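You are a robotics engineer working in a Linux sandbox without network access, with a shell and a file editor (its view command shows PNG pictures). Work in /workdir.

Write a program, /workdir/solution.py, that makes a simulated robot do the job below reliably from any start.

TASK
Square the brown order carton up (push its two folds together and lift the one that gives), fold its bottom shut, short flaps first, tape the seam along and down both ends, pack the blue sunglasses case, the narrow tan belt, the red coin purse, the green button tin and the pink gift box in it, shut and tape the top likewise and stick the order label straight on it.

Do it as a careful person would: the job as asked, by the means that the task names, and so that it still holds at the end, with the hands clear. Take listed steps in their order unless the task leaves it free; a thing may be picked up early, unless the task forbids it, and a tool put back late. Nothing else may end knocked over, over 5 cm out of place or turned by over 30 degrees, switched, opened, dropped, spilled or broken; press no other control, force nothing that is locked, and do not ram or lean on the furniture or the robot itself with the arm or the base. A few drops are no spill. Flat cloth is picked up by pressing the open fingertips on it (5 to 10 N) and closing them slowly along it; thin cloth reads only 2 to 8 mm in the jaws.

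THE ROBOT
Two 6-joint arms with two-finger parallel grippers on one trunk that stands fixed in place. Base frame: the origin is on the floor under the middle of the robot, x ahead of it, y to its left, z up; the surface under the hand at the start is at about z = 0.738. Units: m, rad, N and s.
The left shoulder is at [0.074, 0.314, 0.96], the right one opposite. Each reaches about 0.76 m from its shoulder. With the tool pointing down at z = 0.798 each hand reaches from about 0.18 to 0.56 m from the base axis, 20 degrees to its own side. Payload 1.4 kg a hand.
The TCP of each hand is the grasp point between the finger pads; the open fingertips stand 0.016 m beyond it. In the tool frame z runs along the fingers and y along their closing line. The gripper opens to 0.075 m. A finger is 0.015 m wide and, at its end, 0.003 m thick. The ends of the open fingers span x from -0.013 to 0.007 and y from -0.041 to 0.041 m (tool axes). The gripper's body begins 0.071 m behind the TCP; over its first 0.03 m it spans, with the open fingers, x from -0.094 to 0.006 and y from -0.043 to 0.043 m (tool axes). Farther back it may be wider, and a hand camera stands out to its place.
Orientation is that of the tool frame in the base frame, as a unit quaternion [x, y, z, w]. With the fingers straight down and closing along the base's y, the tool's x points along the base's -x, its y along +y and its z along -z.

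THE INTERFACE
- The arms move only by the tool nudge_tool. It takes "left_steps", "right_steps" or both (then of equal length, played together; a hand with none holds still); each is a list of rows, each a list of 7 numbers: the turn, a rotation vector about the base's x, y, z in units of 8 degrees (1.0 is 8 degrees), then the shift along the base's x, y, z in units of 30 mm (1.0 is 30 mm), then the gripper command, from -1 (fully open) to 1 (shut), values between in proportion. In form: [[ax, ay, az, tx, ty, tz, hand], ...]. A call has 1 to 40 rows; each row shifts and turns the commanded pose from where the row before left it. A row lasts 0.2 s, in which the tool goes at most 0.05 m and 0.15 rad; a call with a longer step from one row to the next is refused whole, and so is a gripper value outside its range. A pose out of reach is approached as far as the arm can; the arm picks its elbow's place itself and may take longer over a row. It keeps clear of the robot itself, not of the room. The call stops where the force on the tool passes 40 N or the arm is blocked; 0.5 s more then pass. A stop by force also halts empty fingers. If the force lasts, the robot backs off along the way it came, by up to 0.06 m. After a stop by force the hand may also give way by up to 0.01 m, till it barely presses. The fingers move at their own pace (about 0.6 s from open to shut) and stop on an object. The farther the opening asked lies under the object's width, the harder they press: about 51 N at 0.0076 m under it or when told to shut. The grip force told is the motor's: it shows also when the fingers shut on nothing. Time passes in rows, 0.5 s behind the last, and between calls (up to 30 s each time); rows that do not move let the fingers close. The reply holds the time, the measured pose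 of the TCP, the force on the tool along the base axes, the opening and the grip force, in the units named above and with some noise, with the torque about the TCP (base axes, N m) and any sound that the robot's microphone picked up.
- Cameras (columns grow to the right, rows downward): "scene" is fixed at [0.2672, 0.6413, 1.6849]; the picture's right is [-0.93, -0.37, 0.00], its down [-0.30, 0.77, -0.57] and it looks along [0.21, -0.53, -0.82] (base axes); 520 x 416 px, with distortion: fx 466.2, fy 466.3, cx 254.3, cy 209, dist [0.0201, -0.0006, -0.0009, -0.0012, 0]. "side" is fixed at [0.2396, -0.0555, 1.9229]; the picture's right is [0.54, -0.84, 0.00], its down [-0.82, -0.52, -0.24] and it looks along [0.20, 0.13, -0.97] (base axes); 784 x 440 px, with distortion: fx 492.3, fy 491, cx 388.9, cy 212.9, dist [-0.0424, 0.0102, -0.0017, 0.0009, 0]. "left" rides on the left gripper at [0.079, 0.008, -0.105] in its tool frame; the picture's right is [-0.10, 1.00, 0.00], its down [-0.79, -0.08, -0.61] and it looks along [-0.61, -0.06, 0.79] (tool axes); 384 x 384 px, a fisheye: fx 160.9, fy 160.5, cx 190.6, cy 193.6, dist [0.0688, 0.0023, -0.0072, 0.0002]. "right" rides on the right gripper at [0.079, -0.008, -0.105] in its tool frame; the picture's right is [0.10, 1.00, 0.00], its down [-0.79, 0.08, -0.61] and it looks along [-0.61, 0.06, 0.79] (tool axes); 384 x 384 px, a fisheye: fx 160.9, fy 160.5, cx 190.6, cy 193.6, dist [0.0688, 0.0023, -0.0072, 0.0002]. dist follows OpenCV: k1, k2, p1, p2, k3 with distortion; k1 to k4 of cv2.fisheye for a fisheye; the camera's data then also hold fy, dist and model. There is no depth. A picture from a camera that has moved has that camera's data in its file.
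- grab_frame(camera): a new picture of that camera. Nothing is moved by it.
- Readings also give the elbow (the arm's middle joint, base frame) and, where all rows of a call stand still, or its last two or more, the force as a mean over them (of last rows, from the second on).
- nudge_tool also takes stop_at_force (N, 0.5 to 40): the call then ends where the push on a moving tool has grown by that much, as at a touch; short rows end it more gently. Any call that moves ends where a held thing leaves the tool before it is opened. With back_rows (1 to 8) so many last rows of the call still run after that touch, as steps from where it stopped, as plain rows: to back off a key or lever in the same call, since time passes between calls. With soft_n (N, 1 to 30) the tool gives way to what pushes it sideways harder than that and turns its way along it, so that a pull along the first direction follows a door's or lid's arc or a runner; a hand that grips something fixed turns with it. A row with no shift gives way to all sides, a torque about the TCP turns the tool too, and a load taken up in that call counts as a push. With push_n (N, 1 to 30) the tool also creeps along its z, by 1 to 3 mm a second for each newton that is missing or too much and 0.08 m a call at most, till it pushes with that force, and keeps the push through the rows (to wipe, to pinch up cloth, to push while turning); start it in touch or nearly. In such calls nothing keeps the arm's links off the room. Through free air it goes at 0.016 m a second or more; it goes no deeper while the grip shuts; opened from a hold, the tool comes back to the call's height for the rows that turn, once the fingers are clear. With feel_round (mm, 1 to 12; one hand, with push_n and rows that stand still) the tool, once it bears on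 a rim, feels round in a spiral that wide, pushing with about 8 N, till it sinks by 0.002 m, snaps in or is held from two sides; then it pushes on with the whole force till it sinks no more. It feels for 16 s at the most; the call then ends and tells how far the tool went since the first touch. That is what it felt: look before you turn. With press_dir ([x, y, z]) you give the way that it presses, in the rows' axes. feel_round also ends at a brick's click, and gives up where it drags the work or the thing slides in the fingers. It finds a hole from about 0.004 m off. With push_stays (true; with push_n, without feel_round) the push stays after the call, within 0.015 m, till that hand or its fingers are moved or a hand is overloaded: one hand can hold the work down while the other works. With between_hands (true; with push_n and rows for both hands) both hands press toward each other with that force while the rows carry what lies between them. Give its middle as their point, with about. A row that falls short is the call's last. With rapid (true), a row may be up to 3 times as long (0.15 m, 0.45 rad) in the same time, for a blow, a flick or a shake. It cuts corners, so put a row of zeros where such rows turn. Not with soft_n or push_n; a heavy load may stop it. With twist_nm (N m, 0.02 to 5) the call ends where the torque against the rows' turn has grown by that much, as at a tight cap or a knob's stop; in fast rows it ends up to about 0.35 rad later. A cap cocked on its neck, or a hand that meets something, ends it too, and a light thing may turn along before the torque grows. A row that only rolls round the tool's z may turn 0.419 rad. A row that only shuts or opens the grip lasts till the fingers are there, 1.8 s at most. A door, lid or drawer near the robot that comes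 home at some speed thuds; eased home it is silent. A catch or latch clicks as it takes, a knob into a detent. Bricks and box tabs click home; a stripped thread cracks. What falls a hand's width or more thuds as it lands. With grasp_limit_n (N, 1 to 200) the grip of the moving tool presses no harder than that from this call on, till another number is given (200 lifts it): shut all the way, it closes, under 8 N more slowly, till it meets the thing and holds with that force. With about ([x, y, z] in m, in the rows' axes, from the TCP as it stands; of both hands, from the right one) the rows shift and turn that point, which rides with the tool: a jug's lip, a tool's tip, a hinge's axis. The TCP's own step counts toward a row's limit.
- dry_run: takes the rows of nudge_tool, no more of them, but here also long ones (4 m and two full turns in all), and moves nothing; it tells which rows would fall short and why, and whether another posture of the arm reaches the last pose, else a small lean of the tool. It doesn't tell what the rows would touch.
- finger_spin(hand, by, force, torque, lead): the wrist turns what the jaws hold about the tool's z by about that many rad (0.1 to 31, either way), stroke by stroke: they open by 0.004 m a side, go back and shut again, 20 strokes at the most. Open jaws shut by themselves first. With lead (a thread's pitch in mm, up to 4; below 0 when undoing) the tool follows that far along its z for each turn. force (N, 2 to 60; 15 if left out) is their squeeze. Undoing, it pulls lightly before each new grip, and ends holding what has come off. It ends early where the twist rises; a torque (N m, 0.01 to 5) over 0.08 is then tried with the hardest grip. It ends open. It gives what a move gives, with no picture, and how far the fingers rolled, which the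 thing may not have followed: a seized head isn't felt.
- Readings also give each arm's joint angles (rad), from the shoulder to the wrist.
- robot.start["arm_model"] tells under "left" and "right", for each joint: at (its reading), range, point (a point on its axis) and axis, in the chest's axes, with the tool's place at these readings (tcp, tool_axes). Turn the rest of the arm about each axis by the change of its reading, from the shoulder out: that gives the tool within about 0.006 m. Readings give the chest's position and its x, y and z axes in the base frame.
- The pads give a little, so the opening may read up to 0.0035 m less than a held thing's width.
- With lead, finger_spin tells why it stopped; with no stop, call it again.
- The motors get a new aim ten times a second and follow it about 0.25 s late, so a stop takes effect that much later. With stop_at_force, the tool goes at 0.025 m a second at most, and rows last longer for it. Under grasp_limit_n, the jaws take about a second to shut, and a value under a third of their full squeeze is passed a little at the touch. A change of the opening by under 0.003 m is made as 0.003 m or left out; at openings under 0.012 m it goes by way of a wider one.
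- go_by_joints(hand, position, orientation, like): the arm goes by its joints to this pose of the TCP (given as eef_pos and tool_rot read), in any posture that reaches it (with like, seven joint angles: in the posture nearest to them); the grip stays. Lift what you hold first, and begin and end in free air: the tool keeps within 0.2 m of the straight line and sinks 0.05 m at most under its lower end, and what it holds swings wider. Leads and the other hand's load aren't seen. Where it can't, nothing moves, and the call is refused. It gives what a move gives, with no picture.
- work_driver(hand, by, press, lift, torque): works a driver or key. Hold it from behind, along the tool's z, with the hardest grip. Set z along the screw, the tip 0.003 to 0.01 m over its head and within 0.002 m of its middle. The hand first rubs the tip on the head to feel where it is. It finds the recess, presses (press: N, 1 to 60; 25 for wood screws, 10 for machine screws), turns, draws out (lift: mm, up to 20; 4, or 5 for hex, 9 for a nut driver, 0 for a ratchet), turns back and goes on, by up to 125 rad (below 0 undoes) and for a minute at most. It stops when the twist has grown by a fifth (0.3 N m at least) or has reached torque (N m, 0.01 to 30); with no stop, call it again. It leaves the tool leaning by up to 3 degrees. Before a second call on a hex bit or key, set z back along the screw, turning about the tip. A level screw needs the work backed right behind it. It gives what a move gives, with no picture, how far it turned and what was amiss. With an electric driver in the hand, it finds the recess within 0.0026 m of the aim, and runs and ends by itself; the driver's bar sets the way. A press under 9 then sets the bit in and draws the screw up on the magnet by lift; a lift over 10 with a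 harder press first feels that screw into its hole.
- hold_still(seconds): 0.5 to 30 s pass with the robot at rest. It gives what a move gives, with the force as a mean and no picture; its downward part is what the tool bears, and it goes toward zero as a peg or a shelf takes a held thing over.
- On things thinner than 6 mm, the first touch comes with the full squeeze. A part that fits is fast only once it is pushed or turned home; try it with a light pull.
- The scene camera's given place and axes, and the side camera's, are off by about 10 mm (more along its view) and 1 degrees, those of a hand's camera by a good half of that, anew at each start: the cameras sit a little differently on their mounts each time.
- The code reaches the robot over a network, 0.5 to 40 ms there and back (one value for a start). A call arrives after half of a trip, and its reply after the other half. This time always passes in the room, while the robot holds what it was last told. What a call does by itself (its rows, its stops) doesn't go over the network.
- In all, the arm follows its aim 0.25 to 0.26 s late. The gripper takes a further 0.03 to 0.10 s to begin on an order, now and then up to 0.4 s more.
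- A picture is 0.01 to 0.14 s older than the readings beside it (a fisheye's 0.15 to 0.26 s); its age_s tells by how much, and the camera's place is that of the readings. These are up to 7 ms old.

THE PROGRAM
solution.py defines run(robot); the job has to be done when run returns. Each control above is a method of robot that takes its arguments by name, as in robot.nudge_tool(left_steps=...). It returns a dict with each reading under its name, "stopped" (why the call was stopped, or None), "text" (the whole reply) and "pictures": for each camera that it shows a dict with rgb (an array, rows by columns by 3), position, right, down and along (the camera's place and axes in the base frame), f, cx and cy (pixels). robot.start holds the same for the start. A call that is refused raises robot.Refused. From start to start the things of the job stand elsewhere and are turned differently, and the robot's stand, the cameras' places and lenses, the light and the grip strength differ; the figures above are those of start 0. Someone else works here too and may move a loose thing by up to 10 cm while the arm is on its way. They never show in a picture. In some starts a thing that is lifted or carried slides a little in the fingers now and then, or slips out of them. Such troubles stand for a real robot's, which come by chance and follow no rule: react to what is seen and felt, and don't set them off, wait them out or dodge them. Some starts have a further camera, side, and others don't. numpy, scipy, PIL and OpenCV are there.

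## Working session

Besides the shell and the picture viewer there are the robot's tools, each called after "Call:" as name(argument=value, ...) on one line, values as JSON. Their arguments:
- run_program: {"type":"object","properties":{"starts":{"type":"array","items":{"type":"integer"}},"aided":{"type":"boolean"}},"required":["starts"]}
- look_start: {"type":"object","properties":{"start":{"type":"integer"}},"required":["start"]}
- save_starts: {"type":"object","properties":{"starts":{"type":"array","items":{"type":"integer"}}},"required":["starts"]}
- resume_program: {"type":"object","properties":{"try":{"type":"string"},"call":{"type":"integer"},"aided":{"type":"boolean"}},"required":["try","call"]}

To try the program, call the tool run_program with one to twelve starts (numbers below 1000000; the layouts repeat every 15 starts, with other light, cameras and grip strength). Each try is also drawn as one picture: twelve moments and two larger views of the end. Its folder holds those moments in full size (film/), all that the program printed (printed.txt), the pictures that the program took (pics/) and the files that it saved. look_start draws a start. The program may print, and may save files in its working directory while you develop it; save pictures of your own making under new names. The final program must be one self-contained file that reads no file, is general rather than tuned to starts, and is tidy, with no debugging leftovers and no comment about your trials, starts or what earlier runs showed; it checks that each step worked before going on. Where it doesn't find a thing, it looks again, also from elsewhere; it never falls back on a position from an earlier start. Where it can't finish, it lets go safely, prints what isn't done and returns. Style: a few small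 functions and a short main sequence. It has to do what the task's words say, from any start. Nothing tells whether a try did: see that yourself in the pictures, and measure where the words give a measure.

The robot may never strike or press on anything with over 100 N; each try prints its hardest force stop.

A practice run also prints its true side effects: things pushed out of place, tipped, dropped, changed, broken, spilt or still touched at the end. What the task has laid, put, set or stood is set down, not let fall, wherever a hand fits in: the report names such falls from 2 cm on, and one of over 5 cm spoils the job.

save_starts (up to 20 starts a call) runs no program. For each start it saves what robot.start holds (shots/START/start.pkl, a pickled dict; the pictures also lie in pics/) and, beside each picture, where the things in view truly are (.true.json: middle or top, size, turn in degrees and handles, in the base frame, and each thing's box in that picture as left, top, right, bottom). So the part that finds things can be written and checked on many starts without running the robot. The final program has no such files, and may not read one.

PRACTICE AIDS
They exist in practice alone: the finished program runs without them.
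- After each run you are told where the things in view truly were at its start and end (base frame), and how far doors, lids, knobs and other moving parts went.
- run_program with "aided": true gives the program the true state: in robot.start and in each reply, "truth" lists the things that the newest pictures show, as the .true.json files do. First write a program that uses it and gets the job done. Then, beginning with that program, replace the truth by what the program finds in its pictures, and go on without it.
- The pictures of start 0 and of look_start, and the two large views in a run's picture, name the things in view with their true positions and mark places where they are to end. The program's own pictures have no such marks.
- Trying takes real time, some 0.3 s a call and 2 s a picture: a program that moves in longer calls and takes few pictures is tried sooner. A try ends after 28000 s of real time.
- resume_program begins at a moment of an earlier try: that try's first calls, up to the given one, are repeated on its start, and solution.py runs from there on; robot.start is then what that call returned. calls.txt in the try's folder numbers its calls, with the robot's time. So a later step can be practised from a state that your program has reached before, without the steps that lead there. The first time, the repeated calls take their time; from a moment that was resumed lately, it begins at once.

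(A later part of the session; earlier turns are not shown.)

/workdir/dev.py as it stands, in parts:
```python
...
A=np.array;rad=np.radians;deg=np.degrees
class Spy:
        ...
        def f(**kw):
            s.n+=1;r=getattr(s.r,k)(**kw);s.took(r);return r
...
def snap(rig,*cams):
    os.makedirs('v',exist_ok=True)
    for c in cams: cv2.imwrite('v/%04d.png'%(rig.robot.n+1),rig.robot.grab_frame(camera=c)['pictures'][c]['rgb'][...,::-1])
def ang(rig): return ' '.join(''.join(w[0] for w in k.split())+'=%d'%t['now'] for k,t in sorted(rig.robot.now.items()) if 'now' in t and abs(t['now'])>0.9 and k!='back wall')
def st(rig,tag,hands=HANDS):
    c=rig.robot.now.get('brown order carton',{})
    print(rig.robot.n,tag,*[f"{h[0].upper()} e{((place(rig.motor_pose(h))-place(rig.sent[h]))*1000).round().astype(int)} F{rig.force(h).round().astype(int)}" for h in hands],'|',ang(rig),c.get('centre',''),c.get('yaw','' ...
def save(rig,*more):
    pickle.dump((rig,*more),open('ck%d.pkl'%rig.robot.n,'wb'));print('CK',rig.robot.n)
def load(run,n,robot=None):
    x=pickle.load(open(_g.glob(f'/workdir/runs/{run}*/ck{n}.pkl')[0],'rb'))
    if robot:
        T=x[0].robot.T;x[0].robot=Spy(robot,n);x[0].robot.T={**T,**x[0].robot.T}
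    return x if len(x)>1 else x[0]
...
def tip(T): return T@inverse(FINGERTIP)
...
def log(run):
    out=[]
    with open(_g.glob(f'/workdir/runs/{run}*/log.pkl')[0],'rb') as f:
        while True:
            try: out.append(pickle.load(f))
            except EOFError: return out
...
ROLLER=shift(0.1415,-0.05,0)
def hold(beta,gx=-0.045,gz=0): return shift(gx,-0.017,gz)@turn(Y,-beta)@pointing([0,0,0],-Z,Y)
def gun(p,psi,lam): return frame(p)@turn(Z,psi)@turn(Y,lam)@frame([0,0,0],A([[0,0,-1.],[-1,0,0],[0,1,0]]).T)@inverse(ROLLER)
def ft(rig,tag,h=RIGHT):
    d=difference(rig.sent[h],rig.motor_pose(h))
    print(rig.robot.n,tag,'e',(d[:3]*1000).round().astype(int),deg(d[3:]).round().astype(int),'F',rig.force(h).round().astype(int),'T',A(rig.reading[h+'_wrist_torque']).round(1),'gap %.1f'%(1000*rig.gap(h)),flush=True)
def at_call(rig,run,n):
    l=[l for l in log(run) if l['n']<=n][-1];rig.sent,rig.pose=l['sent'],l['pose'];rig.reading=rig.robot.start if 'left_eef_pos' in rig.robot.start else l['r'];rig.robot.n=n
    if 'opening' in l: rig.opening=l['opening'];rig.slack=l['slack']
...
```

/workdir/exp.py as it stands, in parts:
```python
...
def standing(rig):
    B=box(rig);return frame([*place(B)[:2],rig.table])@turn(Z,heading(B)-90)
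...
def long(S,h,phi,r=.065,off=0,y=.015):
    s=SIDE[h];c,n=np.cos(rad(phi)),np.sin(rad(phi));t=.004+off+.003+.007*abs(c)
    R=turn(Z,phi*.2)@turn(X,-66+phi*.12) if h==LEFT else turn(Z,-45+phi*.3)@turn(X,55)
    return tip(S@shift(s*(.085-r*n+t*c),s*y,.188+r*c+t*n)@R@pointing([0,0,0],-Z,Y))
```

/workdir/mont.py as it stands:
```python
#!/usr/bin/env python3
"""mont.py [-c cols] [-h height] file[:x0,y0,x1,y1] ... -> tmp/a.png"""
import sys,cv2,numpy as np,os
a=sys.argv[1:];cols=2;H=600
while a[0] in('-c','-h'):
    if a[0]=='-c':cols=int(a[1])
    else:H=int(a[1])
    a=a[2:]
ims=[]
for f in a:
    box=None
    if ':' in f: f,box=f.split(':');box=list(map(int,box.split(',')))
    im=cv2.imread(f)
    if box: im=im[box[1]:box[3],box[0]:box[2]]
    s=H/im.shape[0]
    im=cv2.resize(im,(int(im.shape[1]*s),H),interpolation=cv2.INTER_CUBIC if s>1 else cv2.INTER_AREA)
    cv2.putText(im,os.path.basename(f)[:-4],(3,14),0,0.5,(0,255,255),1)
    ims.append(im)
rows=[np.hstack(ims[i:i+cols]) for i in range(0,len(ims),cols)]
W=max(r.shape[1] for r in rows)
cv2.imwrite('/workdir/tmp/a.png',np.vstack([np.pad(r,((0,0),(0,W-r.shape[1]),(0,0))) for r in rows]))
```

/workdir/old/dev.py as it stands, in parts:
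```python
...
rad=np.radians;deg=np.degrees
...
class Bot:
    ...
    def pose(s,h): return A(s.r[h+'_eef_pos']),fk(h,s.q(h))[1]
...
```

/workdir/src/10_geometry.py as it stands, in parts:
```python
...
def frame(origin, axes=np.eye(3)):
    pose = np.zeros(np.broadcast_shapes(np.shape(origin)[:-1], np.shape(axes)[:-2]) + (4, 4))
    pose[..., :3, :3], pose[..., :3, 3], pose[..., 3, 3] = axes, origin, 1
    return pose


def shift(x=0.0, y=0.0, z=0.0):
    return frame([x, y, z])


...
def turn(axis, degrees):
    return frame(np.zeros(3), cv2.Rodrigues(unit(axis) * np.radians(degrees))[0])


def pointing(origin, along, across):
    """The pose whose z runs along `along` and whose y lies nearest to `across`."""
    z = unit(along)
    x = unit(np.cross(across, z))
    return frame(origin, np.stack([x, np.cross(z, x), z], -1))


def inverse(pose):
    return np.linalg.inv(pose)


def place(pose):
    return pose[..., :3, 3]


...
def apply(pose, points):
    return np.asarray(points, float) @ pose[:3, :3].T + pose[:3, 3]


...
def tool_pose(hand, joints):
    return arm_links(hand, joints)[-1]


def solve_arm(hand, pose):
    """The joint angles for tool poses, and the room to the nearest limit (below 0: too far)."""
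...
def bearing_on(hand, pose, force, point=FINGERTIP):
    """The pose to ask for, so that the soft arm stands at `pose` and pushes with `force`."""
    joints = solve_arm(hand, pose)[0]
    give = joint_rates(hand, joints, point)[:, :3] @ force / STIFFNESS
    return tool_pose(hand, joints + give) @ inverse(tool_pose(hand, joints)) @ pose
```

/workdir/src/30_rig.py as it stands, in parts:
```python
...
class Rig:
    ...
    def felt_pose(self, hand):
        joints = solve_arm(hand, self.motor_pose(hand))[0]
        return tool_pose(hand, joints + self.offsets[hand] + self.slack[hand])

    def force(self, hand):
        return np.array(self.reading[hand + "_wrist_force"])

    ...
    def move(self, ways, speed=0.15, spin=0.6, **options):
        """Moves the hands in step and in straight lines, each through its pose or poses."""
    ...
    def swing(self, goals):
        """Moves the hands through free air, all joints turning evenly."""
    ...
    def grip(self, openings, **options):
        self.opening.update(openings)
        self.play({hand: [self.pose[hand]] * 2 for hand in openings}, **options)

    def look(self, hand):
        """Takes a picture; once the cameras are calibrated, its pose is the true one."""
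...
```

View /workdir/tmp/a.png

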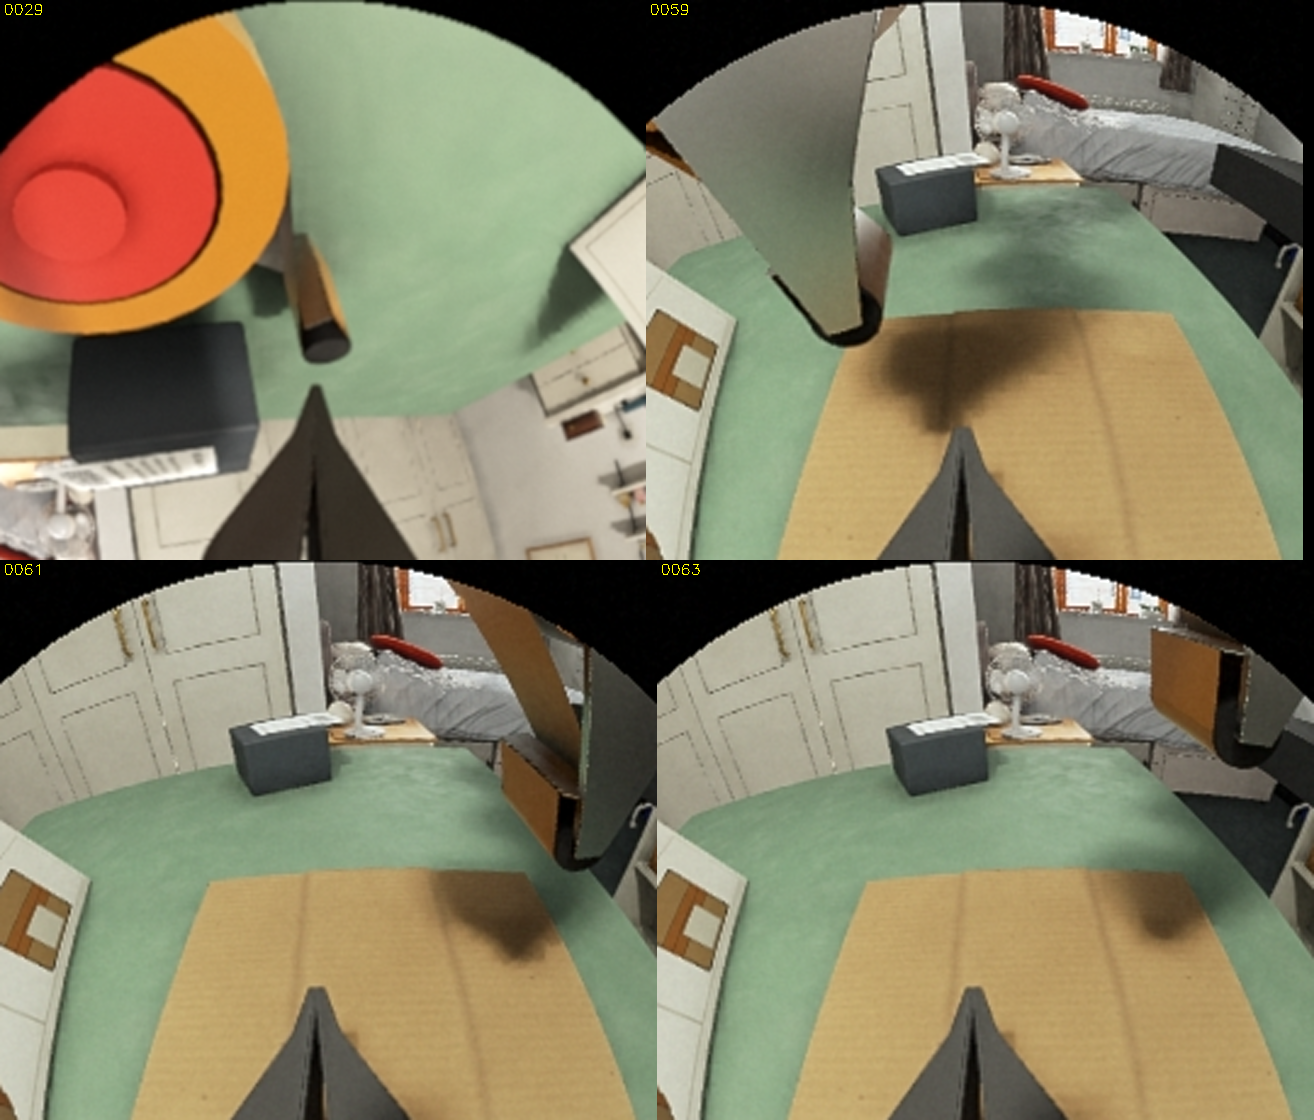

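```bash
cd /workdir; cat > tmp/s.py <<'E'
import sys; sys.path.insert(0,'/workdir')
from exp import *
way=[(-.15,-.05,10),(-.136,0,10),(-.12,.012,20),(-.06,.012,35),(0,.012,40),(.12,.012,45),(.136,-.06,50)]
for name,g in (('def20',hold(20,-.045,-.006)),('def0',hold(0,-.045,-.006)),('rev0',hold(0,-.045,-.006)@turn(Z,180)),('rev30',hold(30,-.045,-.006)@turn(Z,180)),('rev55',hold(55,-.045,-.006)@turn(Z,180))):
  for h in HANDS:
    o=[]
    for psi in range(0,360,10):
        best=(-9,)
        for cx in np.arange(.34,.52,.02):
          for cy in np.arange(-.12,.13,.03):
            P=A([gun([cx+s*np.cos(rad(psi)),cy+s*np.sin(rad(psi)),top+z],psi,l)@g for top in(.931,.849) for s,z,l in way])
            best=max(best,(solve_arm(h,P)[1].min(),cx,cy))
        if best[0]>0:o.append('%d:%.2f(%.2f,%.2f)'%(psi,*best))
    print(name,h,*o)
g=hold(20,-.045,-.006)
for s,z,l in way: print(solve_arm(RIGHT,gun([.414+s*np.cos(rad(100)),.014+s*np.sin(rad(100)),.931+z],100,l)@g))
E
python3 tmp/s.py
```

```text
def20 left
def20 right
def0 left
def0 right
rev0 left 0:0.16(0.34,0.00) 10:0.43(0.34,-0.09) 20:0.49(0.38,-0.12) 30:0.55(0.42,-0.12) 40:0.65(0.48,-0.12) 50:0.66(0.50,-0.12) 60:0.49(0.50,0.09) 70:0.38(0.50,0.12) 80:0.23(0.50,0.12) 90:0.10(0.50,0.12)
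rev0 right 70:0.09(0.40,-0.12) 80:0.27(0.46,-0.12) 90:0.44(0.50,-0.12) 100:0.46(0.50,-0.06) 110:0.51(0.50,0.00) 120:0.59(0.50,0.06) 130:0.67(0.50,0.09) 140:0.61(0.50,0.12) 150:0.44(0.50,0.12) 160:0.29(0.48,0.12) 170:0.15(0.46,0.12) 180:0.02(0.42,0.12)
rev30 left 40:0.56(0.34,-0.12) 50:0.61(0.34,-0.09) 60:0.66(0.34,-0.06) 70:0.65(0.40,0.00) 80:0.65(0.44,0.06) 90:0.65(0.46,0.12) 100:0.41(0.44,0.12) 110:0.13(0.42,0.12)
rev30 right 110:0.37(0.44,-0.12) 120:0.54(0.50,-0.12) 130:0.64(0.50,-0.12) 140:0.67(0.46,-0.12) 150:0.66(0.42,-0.03) 160:0.65(0.38,0.00) 170:0.56(0.34,0.03) 180:0.21(0.34,0.00)
rev55 left 70:0.11(0.34,0.06) 80:0.17(0.34,0.09) 90:0.15(0.34,0.12)
rev55 right 140:0.11(0.38,-0.12) 150:0.16(0.36,-0.09) 160:0.10(0.34,-0.09)
(array([ 0.574, -0.23 ,  2.466, -0.285,  2.004,  3.122]), np.float64(-1.0634296931160194))
(array([ 0.623, -0.275,  2.287, -0.052,  2.05 , -3.14 ]), np.float64(-1.0813139632529736))
(array([ 0.783, -0.173,  2.164,  0.008,  2.257,  3.054]), np.float64(-0.994611818779509))
(array([1.035, 0.135, 1.899, 0.079, 2.569, 2.971]), np.float64(-0.9118998143063579))
(array([1.152, 0.379, 1.598, 0.246, 2.695, 3.015]), np.float64(-0.9562279898394892))
(array([ 1.291,  1.161,  0.24 ,  1.062,  2.826, -3.09 ]), np.float64(-1.0313063435933922))
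(array([ 1.314,  1.326,  0.24 ,  0.963,  2.87 , -3.104]), np.float64(-1.0451183423369863))
```

```bash
cd /workdir; cat >> exp.py <<'E'
def press(S,y,z,f,lean=50,x=0,yaw=0,fy=0):
    return bearing_on(LEFT,tip(S@shift(x,y,z)@turn(Z,yaw)@turn(X,-lean)@pointing([0,0,0],-Z,-X)),S[:3,:3]@[0,fy,-f])
E
cat > solution.py <<'E'
import sys; sys.path.insert(0,'/workdir')
from exp import *
def run(robot):
    rig=load('038',142,robot);S=shift(.421,.002,.739)
    rig.move({h:long(S,h,112) for h in HANDS},.06);rig.reading=rig.robot.hold_still(seconds=10);st(rig,112)
    rig.move({h:shift(z=.09)@long(S,h,90) for h in HANDS},.06);st(rig,'off');S=standing(rig)
    G=frame([0.490,-0.282,0.768])@turn(Z,2);g=hold(10,-.05,-.006)
    rig.opening={LEFT:.06,RIGHT:.06}
    rig.swing({RIGHT:shift(z=.22)@G@g,LEFT:press(S,.04,.28,0)});rig.move({RIGHT:G@g,LEFT:press(S,.04,.2,12)},.1);st(rig,'press')
    rig.grip({RIGHT:0});ft(rig,'grip')
    G2=shift(0,-.02)@G@shift(-.045,-.017)@turn(Z,72)@shift(.045,.017)
    rig.move({RIGHT:[shift(z=.04)@G@g,shift(z=.04)@G2@g,G2@g]});rig.grip({RIGHT:.06})
    rig.move({RIGHT:shift(z=.1)@G2@g});rig.look(RIGHT);t=rig.robot.now['red tape gun'];print(t);G2=frame(t['centre'])@turn(Z,t['yaw'])
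    g=hold(5,-.04,-.006)@turn(Z,180)
    rig.swing({RIGHT:shift(z=.1)@G2@g});rig.move({RIGHT:G2@g});rig.grip({RIGHT:0});ft(rig,'grip')
    rig.move({RIGHT:shift(0,-.04,.2)@G2@g});ft(rig,'lift');snap(rig,'scene');save(rig,S,g)
E
```

```text
(no output)
```

Call:
resume_program(try="038_start4", call=142, aided=true)

```text
start 4: the program ran to its end; ended at 342 s after 15 calls; force stops 0; side effects: ord carton back bottom is still touched; ord gun is still touched; ord carton front bottom is still touched; picture: runs/039_start4/film.png
truly, at the start (base frame, m): brown order carton middle [0.511, 0.155, 0.741], turned -95.0 degrees; blue sunglasses case middle [0.521, 0.509, 0.76], turned -55.0 degrees; brown order carton inside top [0.467, 0.159, 0.828], turned -95.0 degrees; narrow tan belt middle [0.565, 0.595, 0.757], turned -58.0 degrees; red coin purse middle [0.47, 0.43, 0.755], turned -53.0 degrees; green button tin middle [0.617, 0.51, 0.755], turned -38.0 degrees; pink gift box middle [0.419, 0.51, 0.758], turned -64.0 degrees; order label middle [0.549, -0.458, 0.814], turned -74.0 degrees; brown order carton back bottom flap middle [0.403, -0.006, 0.751], turned to 0.0 degrees (shut 90.0, open 0.0); brown order carton right bottom flap middle [0.404, -0.041, 0.744], turned to -0.0 degrees (shut 90.0, open 0.0); brown order carton front bottom flap middle [0.418, 0.163, 0.741], turned to 0.0 degrees (shut 90.0, open 0.0); brown order carton back wall middle [0.497, -0.014, 0.751], turned to 178.0 degrees (shut 90.0, open 0.0); brown order carton left bottom flap middle [0.425, 0.198, 0.748], turned to 0.0 degrees (shut 90.0, open 0.0); brown order carton left wall middle [0.514, 0.19, 0.748], turned to 2.0 degrees (shut 90.0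, open 0.0); brown order carton back top flap middle [0.59, -0.022, 0.751], turned to 0.0 degrees (shut 90.0, open 0.0); cream picking tray middle [0.519, 0.508, 0.745], turned -58.0 degrees
truly, at the end (base frame, m): brown order carton middle [0.328, 0.0, 0.876], turned -80.0 degrees; blue sunglasses case middle [0.521, 0.509, 0.76], turned -55.0 degrees; brown order carton inside top [0.414, 0.016, 0.92], turned -80.0 degrees; narrow tan belt middle [0.565, 0.595, 0.757], turned -58.0 degrees; red coin purse middle [0.47, 0.43, 0.755], turned -53.0 degrees; green button tin middle [0.617, 0.51, 0.755], turned -38.0 degrees; pink gift box middle [0.419, 0.51, 0.758], turned -64.0 degrees; order label middle [0.549, -0.458, 0.814], turned -74.0 degrees; brown order carton left bottom flap middle [0.399, 0.09, 0.919], turned to 94.8 degrees (shut 90.0, open 0.0); red tape gun middle [0.438, -0.31, 0.96], turned 73.0 degrees; brown order carton front bottom flap middle [0.371, 0.008, 0.926], turned to 90.4 degrees (shut 90.0, open 0.0); brown order carton back bottom flap middle [0.458, 0.018, 0.93], turned to 84.4 degrees (shut 90.0, open 0.0); brown order carton left wall middle [0.392, 0.133, 0.876], turned to 87.8 degrees (shut 90.0, open 0.0); brown order carton back wall middle [0.5, 0.026, 0.876], turned to 92.2 degrees (shut 90.0, open 0.0); brown order carton right bottom flap middle [0.43, -0.064, 0.919], turned to 94.2 degrees (shut 90.0, open 0.0); brown order carton left top flap middle [0.393, 0.132, 0.786], turned to 1.2 degrees (shut 90.0, open 0.0)
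truly, parts that move: brown order carton back bottom flap turns from 90 (shut) to 0 (open) degrees: 0 at the start, -0.8 to 90.4 on the way, 84.4 at the end; brown order carton right bottom flap turns from 90 (shut) to 0 (open) degrees: -0 at the start, -0 to 154.9 on the way, 94.2 at the end; brown order carton front bottom flap turns from 90 (shut) to 0 (open) degrees: 0 at the start, -1.3 to 90.4 on the way, 90.4 at the end; brown order carton back wall turns from 90 (shut) to 0 (open) degrees: 178 at the start, 90.7 to 178 on the way, 92.2 at the end; brown order carton left bottom flap turns from 90 (shut) to 0 (open) degrees: 0 at the start, 0 to 155.8 on the way, 94.8 at the end; brown order carton left wall turns from 90 (shut) to 0 (open) degrees: 2 at the start, 2 to 89.3 on the way, 87.8 at the end; brown order carton back top flap turns from 90 (shut) to 0 (open) degrees: 0 at the start, -0.6 to 0.6 on the way, 0 at the end; brown order carton right wall turns from 90 (shut) to 0 (open) degrees: 87.7 at the start, 87.7 to 89.3 on the way, 87.7 at the end
144 112 L e[ 5 -6 14] F[1 1 6] R e[ 1 10 13] F[-2 -1  6] | bbf=90 fbf=90 lbf=94 lw=87 rbf=94 rw=87 [0.329, 0.001, 0.876] -80.0 90
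145 off L e[ 0 -2 -1] F[-1  0 -2] R e[ 2  5 -2] F[ 1  0 -1] | bbf=53 fbf=53 lbf=94 lw=87 rbf=94 rw=87 [0.328, 0.001, 0.876] -80.0 90
!! reach left 13 14 -0.15 [0.26  0.105 1.914 0.652 0.806 2.205]
!! reach left 10 11 -0.15 [0.26  0.233 2.138 0.412 0.929 2.205]
147 press L e[  3 -11  26] F[ 1  4 20] R e[2 5 1] F[-2  0  1] | bbf=84 fbf=90 lbf=94 ltf=1 lw=87 rbf=94 [0.328, 0.001, 0.876] -80.0 90
148 grip e [ 1  4 -1] [1 0 0] F [-1  1  0] T [-0.2 -0.   0. ] gap 21.8
{'name': 'red tape gun', 'centre': [0.441, -0.266, 0.768], 'size': [0.307, 0.125, 0.058], 'yaw': 74.0, 'tilt': 0, 'foot_top_z': [0.739, 0.797], 'handles': [[0.432, -0.36, 0.768]]}
155 grip e [3 5 2] [ 0 -1  0] F [-1  0  3] T [0.  0.2 0. ] gap 21.8
156 lift e [ 2  0 -4] [-2  0  0] F [-1  0 -5] T [-0.2 -0.  -0. ] gap 21.8
CK 157
```

```bash
cd /workdir; python3 mont.py -c 2 -h 600 runs/039*/v/*.png
```

```text
(no output)
```

View /workdir/tmp/a.png

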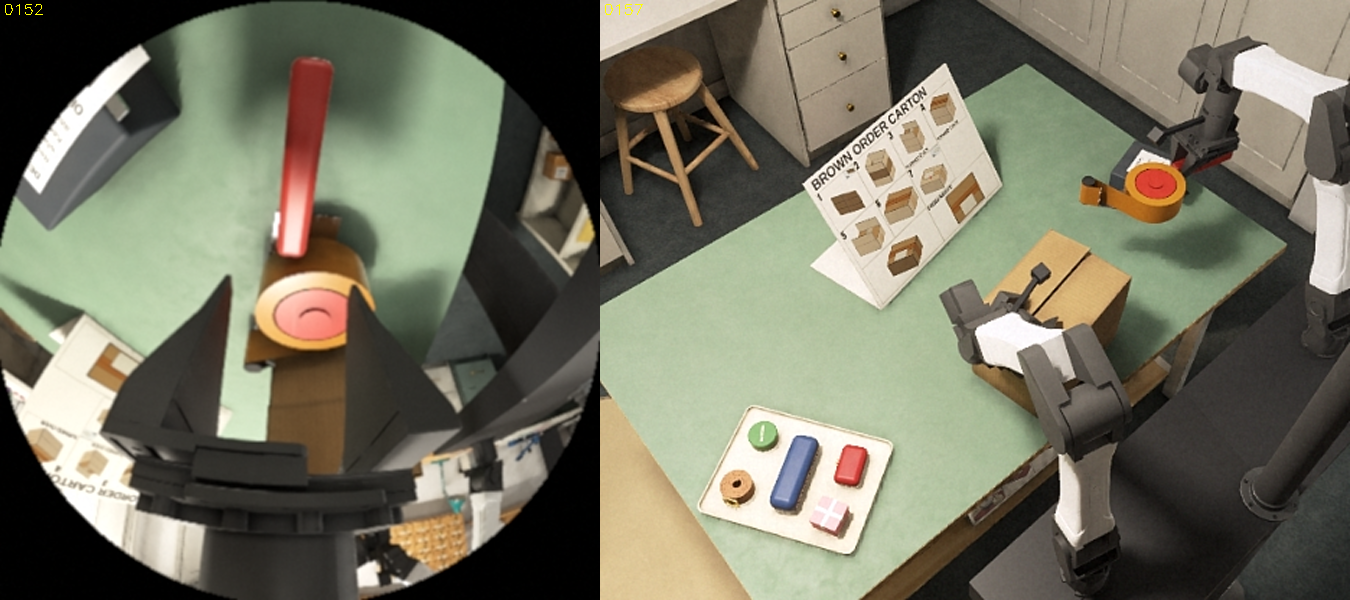

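```bash
cd /workdir; python3 - <<'E'
s=open('exp.py').read()
s=s.replace("def press(S,y,z,f,lean=50","def press(S,y,z,f,lean=35").replace("pointing([0,0,0],-Z,-X)),S[:3","pointing([0,0,0],-Z,X)),S[:3")
s+='''def tape(S,g,s,z,l,fs=0,fz=0,x=0,top=.192):
    P=S@gun([x,s,top+z],90,l)@g
    P=bearing_on(RIGHT,P,4.5*Z,inverse(g)@shift(.03,0,0))
    return bearing_on(RIGHT,P,S[:3,:3]@[0,fs,fz],inverse(g)@ROLLER)
def rol(rig,S,g,tag,top=.192):
    F=inverse(S)@rig.felt_pose(RIGHT)@inverse(g)@ROLLER
    print(rig.robot.n,tag,((place(F)-[0,0,top])*1000).round(),'axis',F[:3,2].round(2),'lam %.0f'%deg(np.arctan2(-F[1,0],-F[2,0])),'F',rig.force(RIGHT).round(),'L',rig.force(LEFT).round(),ang(rig),rig.robot.now.get('brown order carton',{}).get('centre'))
'''
open('exp.py','w').write(s)
from exp import *
rig,S,g=load('039',157)
for s,z,l in [(-.2,.05,30),(-.15,-.05,10),(-.136,0,10),(-.12,.012,20),(-.06,.012,35),(0,.012,40),(.12,.012,45),(.136,-.06,50)]: print(solve_arm(RIGHT,tape(S,g,s,z,l)))
print(solve_arm(LEFT,press(S,.05,.2,5)))
E
cat > solution.py <<'E'
import sys; sys.path.insert(0,'/workdir')
from exp import *
def run(robot):
    rig,S,g=load('039',157,robot)
    rig.move({LEFT:shift(z=.1)@rig.pose[LEFT]});rig.swing({LEFT:press(S,.06,.29,0)});rig.move({LEFT:press(S,.06,.198,12)},.1);st(rig,'press')
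    rig.swing({RIGHT:tape(S,g,-.24,.03,20)});rig.move({RIGHT:tape(S,g,-.16,-.05,8)});rol(rig,S,g,'free');snap(rig,'scene');print(rig.robot.now['red tape gun'],place(rig.felt_pose(RIGHT)@inverse(g)));save(rig,S,g)
    for a in ((-.136,-.05,8,3),(-.136,-.025,8,3),(-.136,0,8,3),(-.12,.012,12,0,-4),(-.08,.012,15,0,-5)):
        rig.move({RIGHT:tape(S,g,*a)},.04);rol(rig,S,g,a)
        if a[1] in(-.05,0) or a[0]==-.08:snap(rig,'right')
    snap(rig,'scene','left');save(rig,S,g)
E
```

```text
(array([ 0.68 , -0.245,  2.062, -0.221,  2.115, -0.511]), np.float64(0.9915485279720211))
(array([ 0.574, -0.239,  2.389, -0.558,  1.981, -0.154]), np.float64(0.6650272633983221))
(array([ 0.621, -0.268,  2.205, -0.341,  2.028, -0.149]), np.float64(0.8493908110295205))
(array([ 0.794, -0.155,  2.088, -0.321,  2.216, -0.313]), np.float64(0.8907974478857748))
(array([ 1.051,  0.167,  1.843, -0.365,  2.494, -0.553]), np.float64(0.6128779773665594))
(array([ 1.164,  0.409,  1.564, -0.307,  2.614, -0.624]), np.float64(0.49311492563673376))
(array([ 1.298,  1.04 ,  0.532,  0.13 ,  2.755, -0.679]), np.float64(0.044779580369859184))
(array([ 1.322,  1.274,  0.416,  0.012,  2.785, -0.77 ]), np.float64(-0.00905110413760335))
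(array([ 0.468,  0.289,  1.669,  0.819,  1.116, -0.823]), np.float64(0.7167664064157497))
```

Call:
resume_program(try="039_start4", call=157, aided=true)

```text
start 4: the program crashed; ended at 358 s after 6 calls; force stops 0; side effects: ord carton back bottom is still touched; ord carton front bottom is still touched; picture: runs/040_start4/film.png
truly, at the start (base frame, m): brown order carton middle [0.511, 0.155, 0.741], turned -95.0 degrees; blue sunglasses case middle [0.521, 0.509, 0.76], turned -55.0 degrees; brown order carton inside top [0.467, 0.159, 0.828], turned -95.0 degrees; narrow tan belt middle [0.565, 0.595, 0.757], turned -58.0 degrees; red coin purse middle [0.47, 0.43, 0.755], turned -53.0 degrees; green button tin middle [0.617, 0.51, 0.755], turned -38.0 degrees; pink gift box middle [0.419, 0.51, 0.758], turned -64.0 degrees; order label middle [0.549, -0.458, 0.814], turned -74.0 degrees; brown order carton back bottom flap middle [0.403, -0.006, 0.751], turned to 0.0 degrees (shut 90.0, open 0.0); brown order carton right bottom flap middle [0.404, -0.041, 0.744], turned to -0.0 degrees (shut 90.0, open 0.0); brown order carton front bottom flap middle [0.418, 0.163, 0.741], turned to 0.0 degrees (shut 90.0, open 0.0); brown order carton back wall middle [0.497, -0.014, 0.751], turned to 178.0 degrees (shut 90.0, open 0.0); brown order carton left bottom flap middle [0.425, 0.198, 0.748], turned to 0.0 degrees (shut 90.0, open 0.0); brown order carton left wall middle [0.514, 0.19, 0.748], turned to 2.0 degrees (shut 90.0, open 0.0); brown order carton back top flap middle [0.59, -0.022, 0.751], turned to 0.0 degrees (shut 90.0, open 0.0); cream picking tray middle [0.519, 0.508, 0.745], turned -58.0 degrees
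truly, at the end (base frame, m): brown order carton middle [0.331, 0.001, 0.876], turned -80.0 degrees; blue sunglasses case middle [0.521, 0.509, 0.76], turned -55.0 degrees; brown order carton inside top [0.416, 0.017, 0.92], turned -80.0 degrees; narrow tan belt middle [0.565, 0.595, 0.757], turned -58.0 degrees; red coin purse middle [0.47, 0.43, 0.755], turned -53.0 degrees; green button tin middle [0.617, 0.51, 0.755], turned -38.0 degrees; pink gift box middle [0.419, 0.51, 0.758], turned -64.0 degrees; order label middle [0.549, -0.458, 0.814], turned -75.0 degrees; brown order carton left bottom flap middle [0.401, 0.091, 0.919], turned to 94.8 degrees (shut 90.0, open 0.0); brown order carton left wall middle [0.395, 0.133, 0.876], turned to 87.8 degrees (shut 90.0, open 0.0); brown order carton front bottom flap middle [0.374, 0.009, 0.927], turned to 89.4 degrees (shut 90.0, open 0.0); brown order carton back bottom flap middle [0.461, 0.018, 0.927], turned to 89.6 degrees (shut 90.0, open 0.0); brown order carton back wall middle [0.503, 0.026, 0.876], turned to 92.2 degrees (shut 90.0, open 0.0); brown order carton right bottom flap middle [0.433, -0.064, 0.919], turned to 94.2 degrees (shut 90.0, open 0.0); brown order carton left top flap middle [0.395, 0.132, 0.786], turned to 1.2 degrees (shut 90.0, open 0.0); brown order carton front top flap middle [0.331, 0.001, 0.782], turned to 0.1 degrees (shut 90.0, open 0.0)
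truly, parts that move: brown order carton back bottom flap turns from 90 (shut) to 0 (open) degrees: 0 at the start, 0 to 90.4 on the way, 89.6 at the end; brown order carton right bottom flap turns from 90 (shut) to 0 (open) degrees: -0 at the start, -0 to 94.3 on the way, 94.2 at the end; brown order carton front bottom flap turns from 90 (shut) to 0 (open) degrees: 0 at the start, 0 to 90.4 on the way, 89.4 at the end; brown order carton back wall turns from 90 (shut) to 0 (open) degrees: 178 at the start, 92.2 to 178 on the way, 92.2 at the end; brown order carton left bottom flap turns from 90 (shut) to 0 (open) degrees: 0 at the start, 0 to 94.9 on the way, 94.8 at the end; brown order carton left wall turns from 90 (shut) to 0 (open) degrees: 2 at the start, 2 to 87.8 on the way, 87.8 at the end; brown order carton back top flap turns from 90 (shut) to 0 (open) degrees: 0 at the start, 0 to 0 on the way, 0 at the end; brown order carton right wall turns from 90 (shut) to 0 (open) degrees: 87.7 at the start, 87.7 to 87.7 on the way, 87.7 at the end
!! reach left 0 4 -0.15 [0.26  0.185 2.085 0.513 0.929 2.205]
!! reach left 0 28 -0.04 [0.267 0.104 1.852 0.826 0.935 2.096]
160 press L e[ 6 -9  9] F[-1  2 15] R e[ 2  1 -4] F[ 0  0 -4] | bbf=90 fbf=90 lbf=94 ltf=1 lw=87 rbf=94 [0.331, 0.001, 0.876] -80.0 90
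  # 161 ['heard: thud', 'stopped in row 22 (right hand): the held thing left the tool; the commanded pose is now the measured one']
162 free [  16. -158.  -31.] axis [-1.   -0.   -0.07] lam 7 F [1. 1. 1.] L [-0.  1.  6.] bbf=89 fbf=89 lbf=94 ltf=1 lw=87 rbf=94 [0.331, 0.001, 0.876]
Traceback (most recent call last):
  File "solution.py", line 6, in run
    rig.swing({RIGHT:tape(S,g,-.24,.03,20)});rig.move({RIGHT:tape(S,g,-.16,-.05,8)});rol(rig,S,g,'free');snap(rig,'scene');print(rig.robot.now['red tape gun'],place(rig.felt_pose(RIGHT)@inverse(g)));save(rig,S,g)
                                                                                                                                 ~~~~~~~~~~~~~^^^^^^^^^^^^^^^^
KeyError: 'red tape gun'
```

```bash
cd /workdir; python3 mont.py -c 3 -h 500 runs/040*/v/*.png
```

```text
(no output)
```

View /workdir/tmp/a.png

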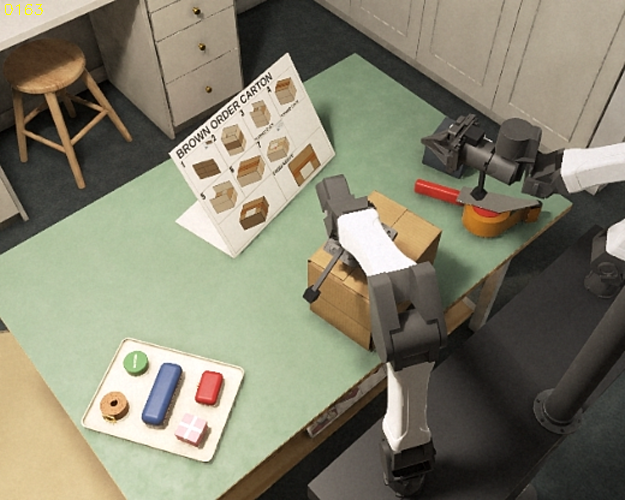

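```bash
cd /workdir; python3 -c "
from exp import *
rig,S,g=load('039',157)
print(rig.robot.T['red tape gun'], rig.reading['right_gripper_force'])
L=log('040')
for l in L: print(l['n'],l['truth'].get('red tape gun'),l['r']['right_finger_gap'],l['r']['right_gripper_force'],l['r']['time'])
q=np.linspace(solve_arm(RIGHT,rig.pose[RIGHT])[0],solve_arm(RIGHT,tape(S,g,-.24,.03,20))[0],11)
for P,qq in zip(tool_pose(RIGHT,q),q): G=P@inverse(g);print(qq,place(P),place(G@ROLLER),apply(G,[-.153,-.017,0]))
print(L[3]['r']['right_joint angles'])
"
```

```text
{'name': 'red tape gun', 'centre': [0.438, -0.31, 0.96], 'size': [0.307, 0.125, 0.058], 'yaw': 73.0, 'tilt': 2, 'foot_top_z': [0.924, 0.995], 'handles': [[0.428, -0.405, 0.964]]} 55.9
158 {'name': 'red tape gun', 'centre': [0.438, -0.31, 0.96], 'size': [0.307, 0.125, 0.058], 'yaw': 73.0, 'tilt': 2, 'foot_top_z': [0.924, 0.995], 'handles': [[0.428, -0.405, 0.963]]} 0.0218 55.5 343.6
159 {'name': 'red tape gun', 'centre': [0.438, -0.31, 0.96], 'size': [0.307, 0.125, 0.058], 'yaw': 73.0, 'tilt': 2, 'foot_top_z': [0.924, 0.995], 'handles': [[0.428, -0.405, 0.963]]} 0.0218 56.1 349.8
160 {'name': 'red tape gun', 'centre': [0.438, -0.31, 0.96], 'size': [0.307, 0.125, 0.058], 'yaw': 73.0, 'tilt': 2, 'foot_top_z': [0.924, 0.995], 'handles': [[0.428, -0.405, 0.964]]} 0.0218 56.3 351.6
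161 None 0.0 41.8 357.0
162 None 0.0 42.0 358.3
[-0.277  0.441  1.374  1.326  1.484  1.573] [ 0.446 -0.349  0.962] [ 0.528 -0.184  0.968] [ 0.415 -0.458  0.968]
[-0.209  0.361  1.454  1.17   1.517  1.381] [ 0.456 -0.331  0.97 ] [ 0.493 -0.15   0.97 ] [ 0.452 -0.443  0.983]
[-0.142  0.281  1.533  1.014  1.551  1.188] [ 0.466 -0.313  0.98 ] [ 0.458 -0.13   0.963] [ 0.486 -0.421  1.006]
[-0.074  0.201  1.613  0.859  1.585  0.995] [ 0.474 -0.296  0.992] [ 0.429 -0.122  0.949] [ 0.513 -0.393  1.035]
[-0.006  0.121  1.693  0.703  1.618  0.803] [ 0.481 -0.279  1.008] [ 0.409 -0.126  0.934] [ 0.532 -0.359  1.069]
[0.061 0.041 1.772 0.547 1.652 0.61 ] [ 0.486 -0.262  1.026] [ 0.401 -0.138  0.92 ] [ 0.54  -0.322  1.106]
[ 0.129 -0.038  1.852  0.391  1.686  0.417] [ 0.489 -0.246  1.048] [ 0.404 -0.154  0.912] [ 0.538 -0.283  1.143]
[ 0.196 -0.118  1.932  0.235  1.719  0.225] [ 0.489 -0.23   1.073] [ 0.417 -0.173  0.913] [ 0.526 -0.245  1.179]
[ 0.264 -0.198  2.011  0.079  1.753  0.032] [ 0.484 -0.215  1.102] [ 0.435 -0.191  0.925] [ 0.504 -0.211  1.213]
[ 0.331 -0.278  2.091 -0.077  1.787 -0.161] [ 0.475 -0.202  1.132] [ 0.456 -0.207  0.948] [ 0.474 -0.18   1.243]
[ 0.399 -0.358  2.171 -0.233  1.82  -0.353] [ 0.46  -0.192  1.164] [ 0.473 -0.222  0.982] [ 0.439 -0.156  1.269]
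[0.244, -0.169, 0.0, 1.977, 0.122, 1.709, 0.127]
```

```bash
cd /workdir; cat > solution.py <<'E'
import sys; sys.path.insert(0,'/workdir')
from exp import *
def run(robot):
    rig,S,g=load('039',157,robot);at_call(rig,'040',160);S=shift(.003,.001)@S
    rig.move({RIGHT:shift(0,-.04,.03)@rig.pose[RIGHT]})
    if rig.swing({RIGHT:tape(S,g,-.3,.08,20)}):return
    rig.move({RIGHT:tape(S,g,-.16,-.05,8)});rol(rig,S,g,'free');snap(rig,'scene');print(rig.robot.now.get('red tape gun'),place(rig.felt_pose(RIGHT)@inverse(g)));save(rig,S,g)
    for a in ((-.136,-.05,8,3),(-.136,-.025,8,3),(-.136,0,8,3),(-.12,.012,12,0,-4),(-.08,.012,15,0,-5)):
        rig.move({RIGHT:tape(S,g,*a)},.04);rol(rig,S,g,a)
        if a[1] in(-.05,0) or a[0]==-.08:snap(rig,'right')
    snap(rig,'scene','left');save(rig,S,g)
E
```

```text
(no output)
```

Call:
resume_program(try="040_start4", call=160, aided=true)

```text
start 4: the program ran to its end; ended at 368 s after 14 calls; force stops 0; side effects: ord carton back bottom is still touched; ord carton front bottom is still touched; ord gun is still touched; picture: runs/041_start4/film.png
truly, at the start (base frame, m): brown order carton middle [0.511, 0.155, 0.741], turned -95.0 degrees; blue sunglasses case middle [0.521, 0.509, 0.76], turned -55.0 degrees; brown order carton inside top [0.467, 0.159, 0.828], turned -95.0 degrees; narrow tan belt middle [0.565, 0.595, 0.757], turned -58.0 degrees; red coin purse middle [0.47, 0.43, 0.755], turned -53.0 degrees; green button tin middle [0.617, 0.51, 0.755], turned -38.0 degrees; pink gift box middle [0.419, 0.51, 0.758], turned -64.0 degrees; order label middle [0.549, -0.458, 0.814], turned -74.0 degrees; brown order carton back bottom flap middle [0.403, -0.006, 0.751], turned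 to 0.0 degrees (shut 90.0, open 0.0); brown order carton right bottom flap middle [0.404, -0.041, 0.744], turned to -0.0 degrees (shut 90.0, open 0.0); brown order carton front bottom flap middle [0.418, 0.163, 0.741], turned to 0.0 degrees (shut 90.0, open 0.0); brown order carton back wall middle [0.497, -0.014, 0.751], turned to 178.0 degrees (shut 90.0, open 0.0); brown order carton left bottom flap middle [0.425, 0.198, 0.748], turned to 0.0 degrees (shut 90.0, open 0.0); brown order carton left wall middle [0.514, 0.19, 0.748], turned to 2.0 degrees (shut 90.0, open 0.0); brown order carton back top flap middle [0.59, -0.022, 0.751], turned to 0.0 degrees (shut 90.0, open 0.0); cream picking tray middle [0.519, 0.508, 0.745], turned -58.0 degrees
truly, at the end (base frame, m): brown order carton middle [0.331, 0.001, 0.876], turned -80.0 degrees; blue sunglasses case middle [0.521, 0.509, 0.76], turned -55.0 degrees; brown order carton inside top [0.416, 0.017, 0.92], turned -80.0 degrees; narrow tan belt middle [0.565, 0.595, 0.757], turned -58.0 degrees; red coin purse middle [0.47, 0.43, 0.755], turned -53.0 degrees; green button tin middle [0.617, 0.51, 0.755], turned -38.0 degrees; pink gift box middle [0.419, 0.51, 0.758], turned -64.0 degrees; order label middle [0.549, -0.458, 0.814], turned -74.0 degrees; brown order carton left bottom flap middle [0.401, 0.091, 0.919], turned to 94.8 degrees (shut 90.0, open 0.0); red tape gun middle [0.436, -0.074, 1.09], turned -85.0 degrees; brown order carton left wall middle [0.395, 0.133, 0.876], turned to 87.7 degrees (shut 90.0, open 0.0); brown order carton front bottom flap middle [0.374, 0.009, 0.926], turned to 90.4 degrees (shut 90.0, open 0.0); brown order carton back bottom flap middle [0.461, 0.018, 0.926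], turned to 90.4 degrees (shut 90.0, open 0.0); brown order carton back wall middle [0.503, 0.026, 0.876], turned to 92.3 degrees (shut 90.0, open 0.0); brown order carton right bottom flap middle [0.433, -0.064, 0.919], turned to 94.2 degrees (shut 90.0, open 0.0); brown order carton left top flap middle [0.395, 0.133, 0.786], turned to 1.2 degrees (shut 90.0, open 0.0)
truly, parts that move: brown order carton back bottom flap turns from 90 (shut) to 0 (open) degrees: 0 at the start, 0 to 90.4 on the way, 90.4 at the end; brown order carton right bottom flap turns from 90 (shut) to 0 (open) degrees: -0 at the start, -0 to 94.2 on the way, 94.2 at the end; brown order carton front bottom flap turns from 90 (shut) to 0 (open) degrees: 0 at the start, 0 to 90.4 on the way, 90.4 at the end; brown order carton back wall turns from 90 (shut) to 0 (open) degrees: 178 at the start, 92.2 to 178 on the way, 92.3 at the end; brown order carton left bottom flap turns from 90 (shut) to 0 (open) degrees: 0 at the start, 0 to 94.8 on the way, 94.8 at the end; brown order carton left wall turns from 90 (shut) to 0 (open) degrees: 2 at the start, 2 to 87.8 on the way, 87.7 at the end; brown order carton back top flap turns from 90 (shut) to 0 (open) degrees: 0 at the start, 0 to 0 on the way, 0 at the end; brown order carton left top flap turns from 90 (shut) to 0 (open) degrees: 1.2 at the start, 1.2 to 1.2 on the way, 1.2 at the end
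163 free [   0. -155.  -49.] axis [-1.   -0.02  0.01] lam 8 F [-0. -0. -3.] L [-2.  1. 13.] bbf=90 fbf=90 lbf=94 ltf=1 lw=87 rbf=94 [0.331, 0.001, 0.876]
{'name': 'red tape gun', 'centre': [0.453, -0.166, 1.036], 'size': [0.307, 0.125, 0.058], 'yaw': -79.0, 'tilt': 90, 'foot_top_z': [0.875, 1.197], 'handles': [[0.447, -0.136, 1.126]]} [ 0.452 -0.168  1.029]
CK 164
165 (-0.136, -0.05, 8, 3) [   1. -132.  -50.] axis [-1.   -0.01  0.01] lam 8 F [-1. -5. -3.] L [-1.  2. 13.] bbf=90 fbf=90 lbf=94 ltf=1 lw=87 rbf=94 [0.331, 0.001, 0.876]
167 (-0.136, -0.025, 8, 3) [   3. -132.  -27.] axis [-1.   -0.01  0.  ] lam 8 F [ 0. -2. -6.] L [-2.  2. 14.] bbf=90 fbf=90 lbf=94 ltf=1 lw=87 rbf=94 [0.331, 0.001, 0.876]
168 (-0.136, 0, 8, 3) [   7. -109.    7.] axis [-1.   -0.05 -0.02] lam 4 F [ 0.  1. -4.] L [-1.  1. 11.] bbf=90 fbf=90 lbf=94 ltf=1 lw=87 rbf=94 [0.331, 0.001, 0.876]
170 (-0.12, 0.012, 12, 0, -4) [  -6. -117.    2.] axis [-1.   -0.02  0.04] lam 12 F [-2. -0. -4.] L [-2. -0. 12.] bbf=90 fbf=90 lbf=94 ltf=1 lw=87 rbf=94 [0.331, 0.001, 0.876]
171 (-0.08, 0.012, 15, 0, -5) [ -7. -82.   2.] axis [-1.   -0.02  0.04] lam 16 F [-1. -1. -3.] L [-1.  1. 13.] bbf=90 fbf=90 lbf=94 ltf=1 lw=87 rbf=94 [0.331, 0.001, 0.876]
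CK 174
```

```bash
cd /workdir; python3 mont.py -c 3 -h 500 runs/041*/v/*.png
```

```text
(no output)
```

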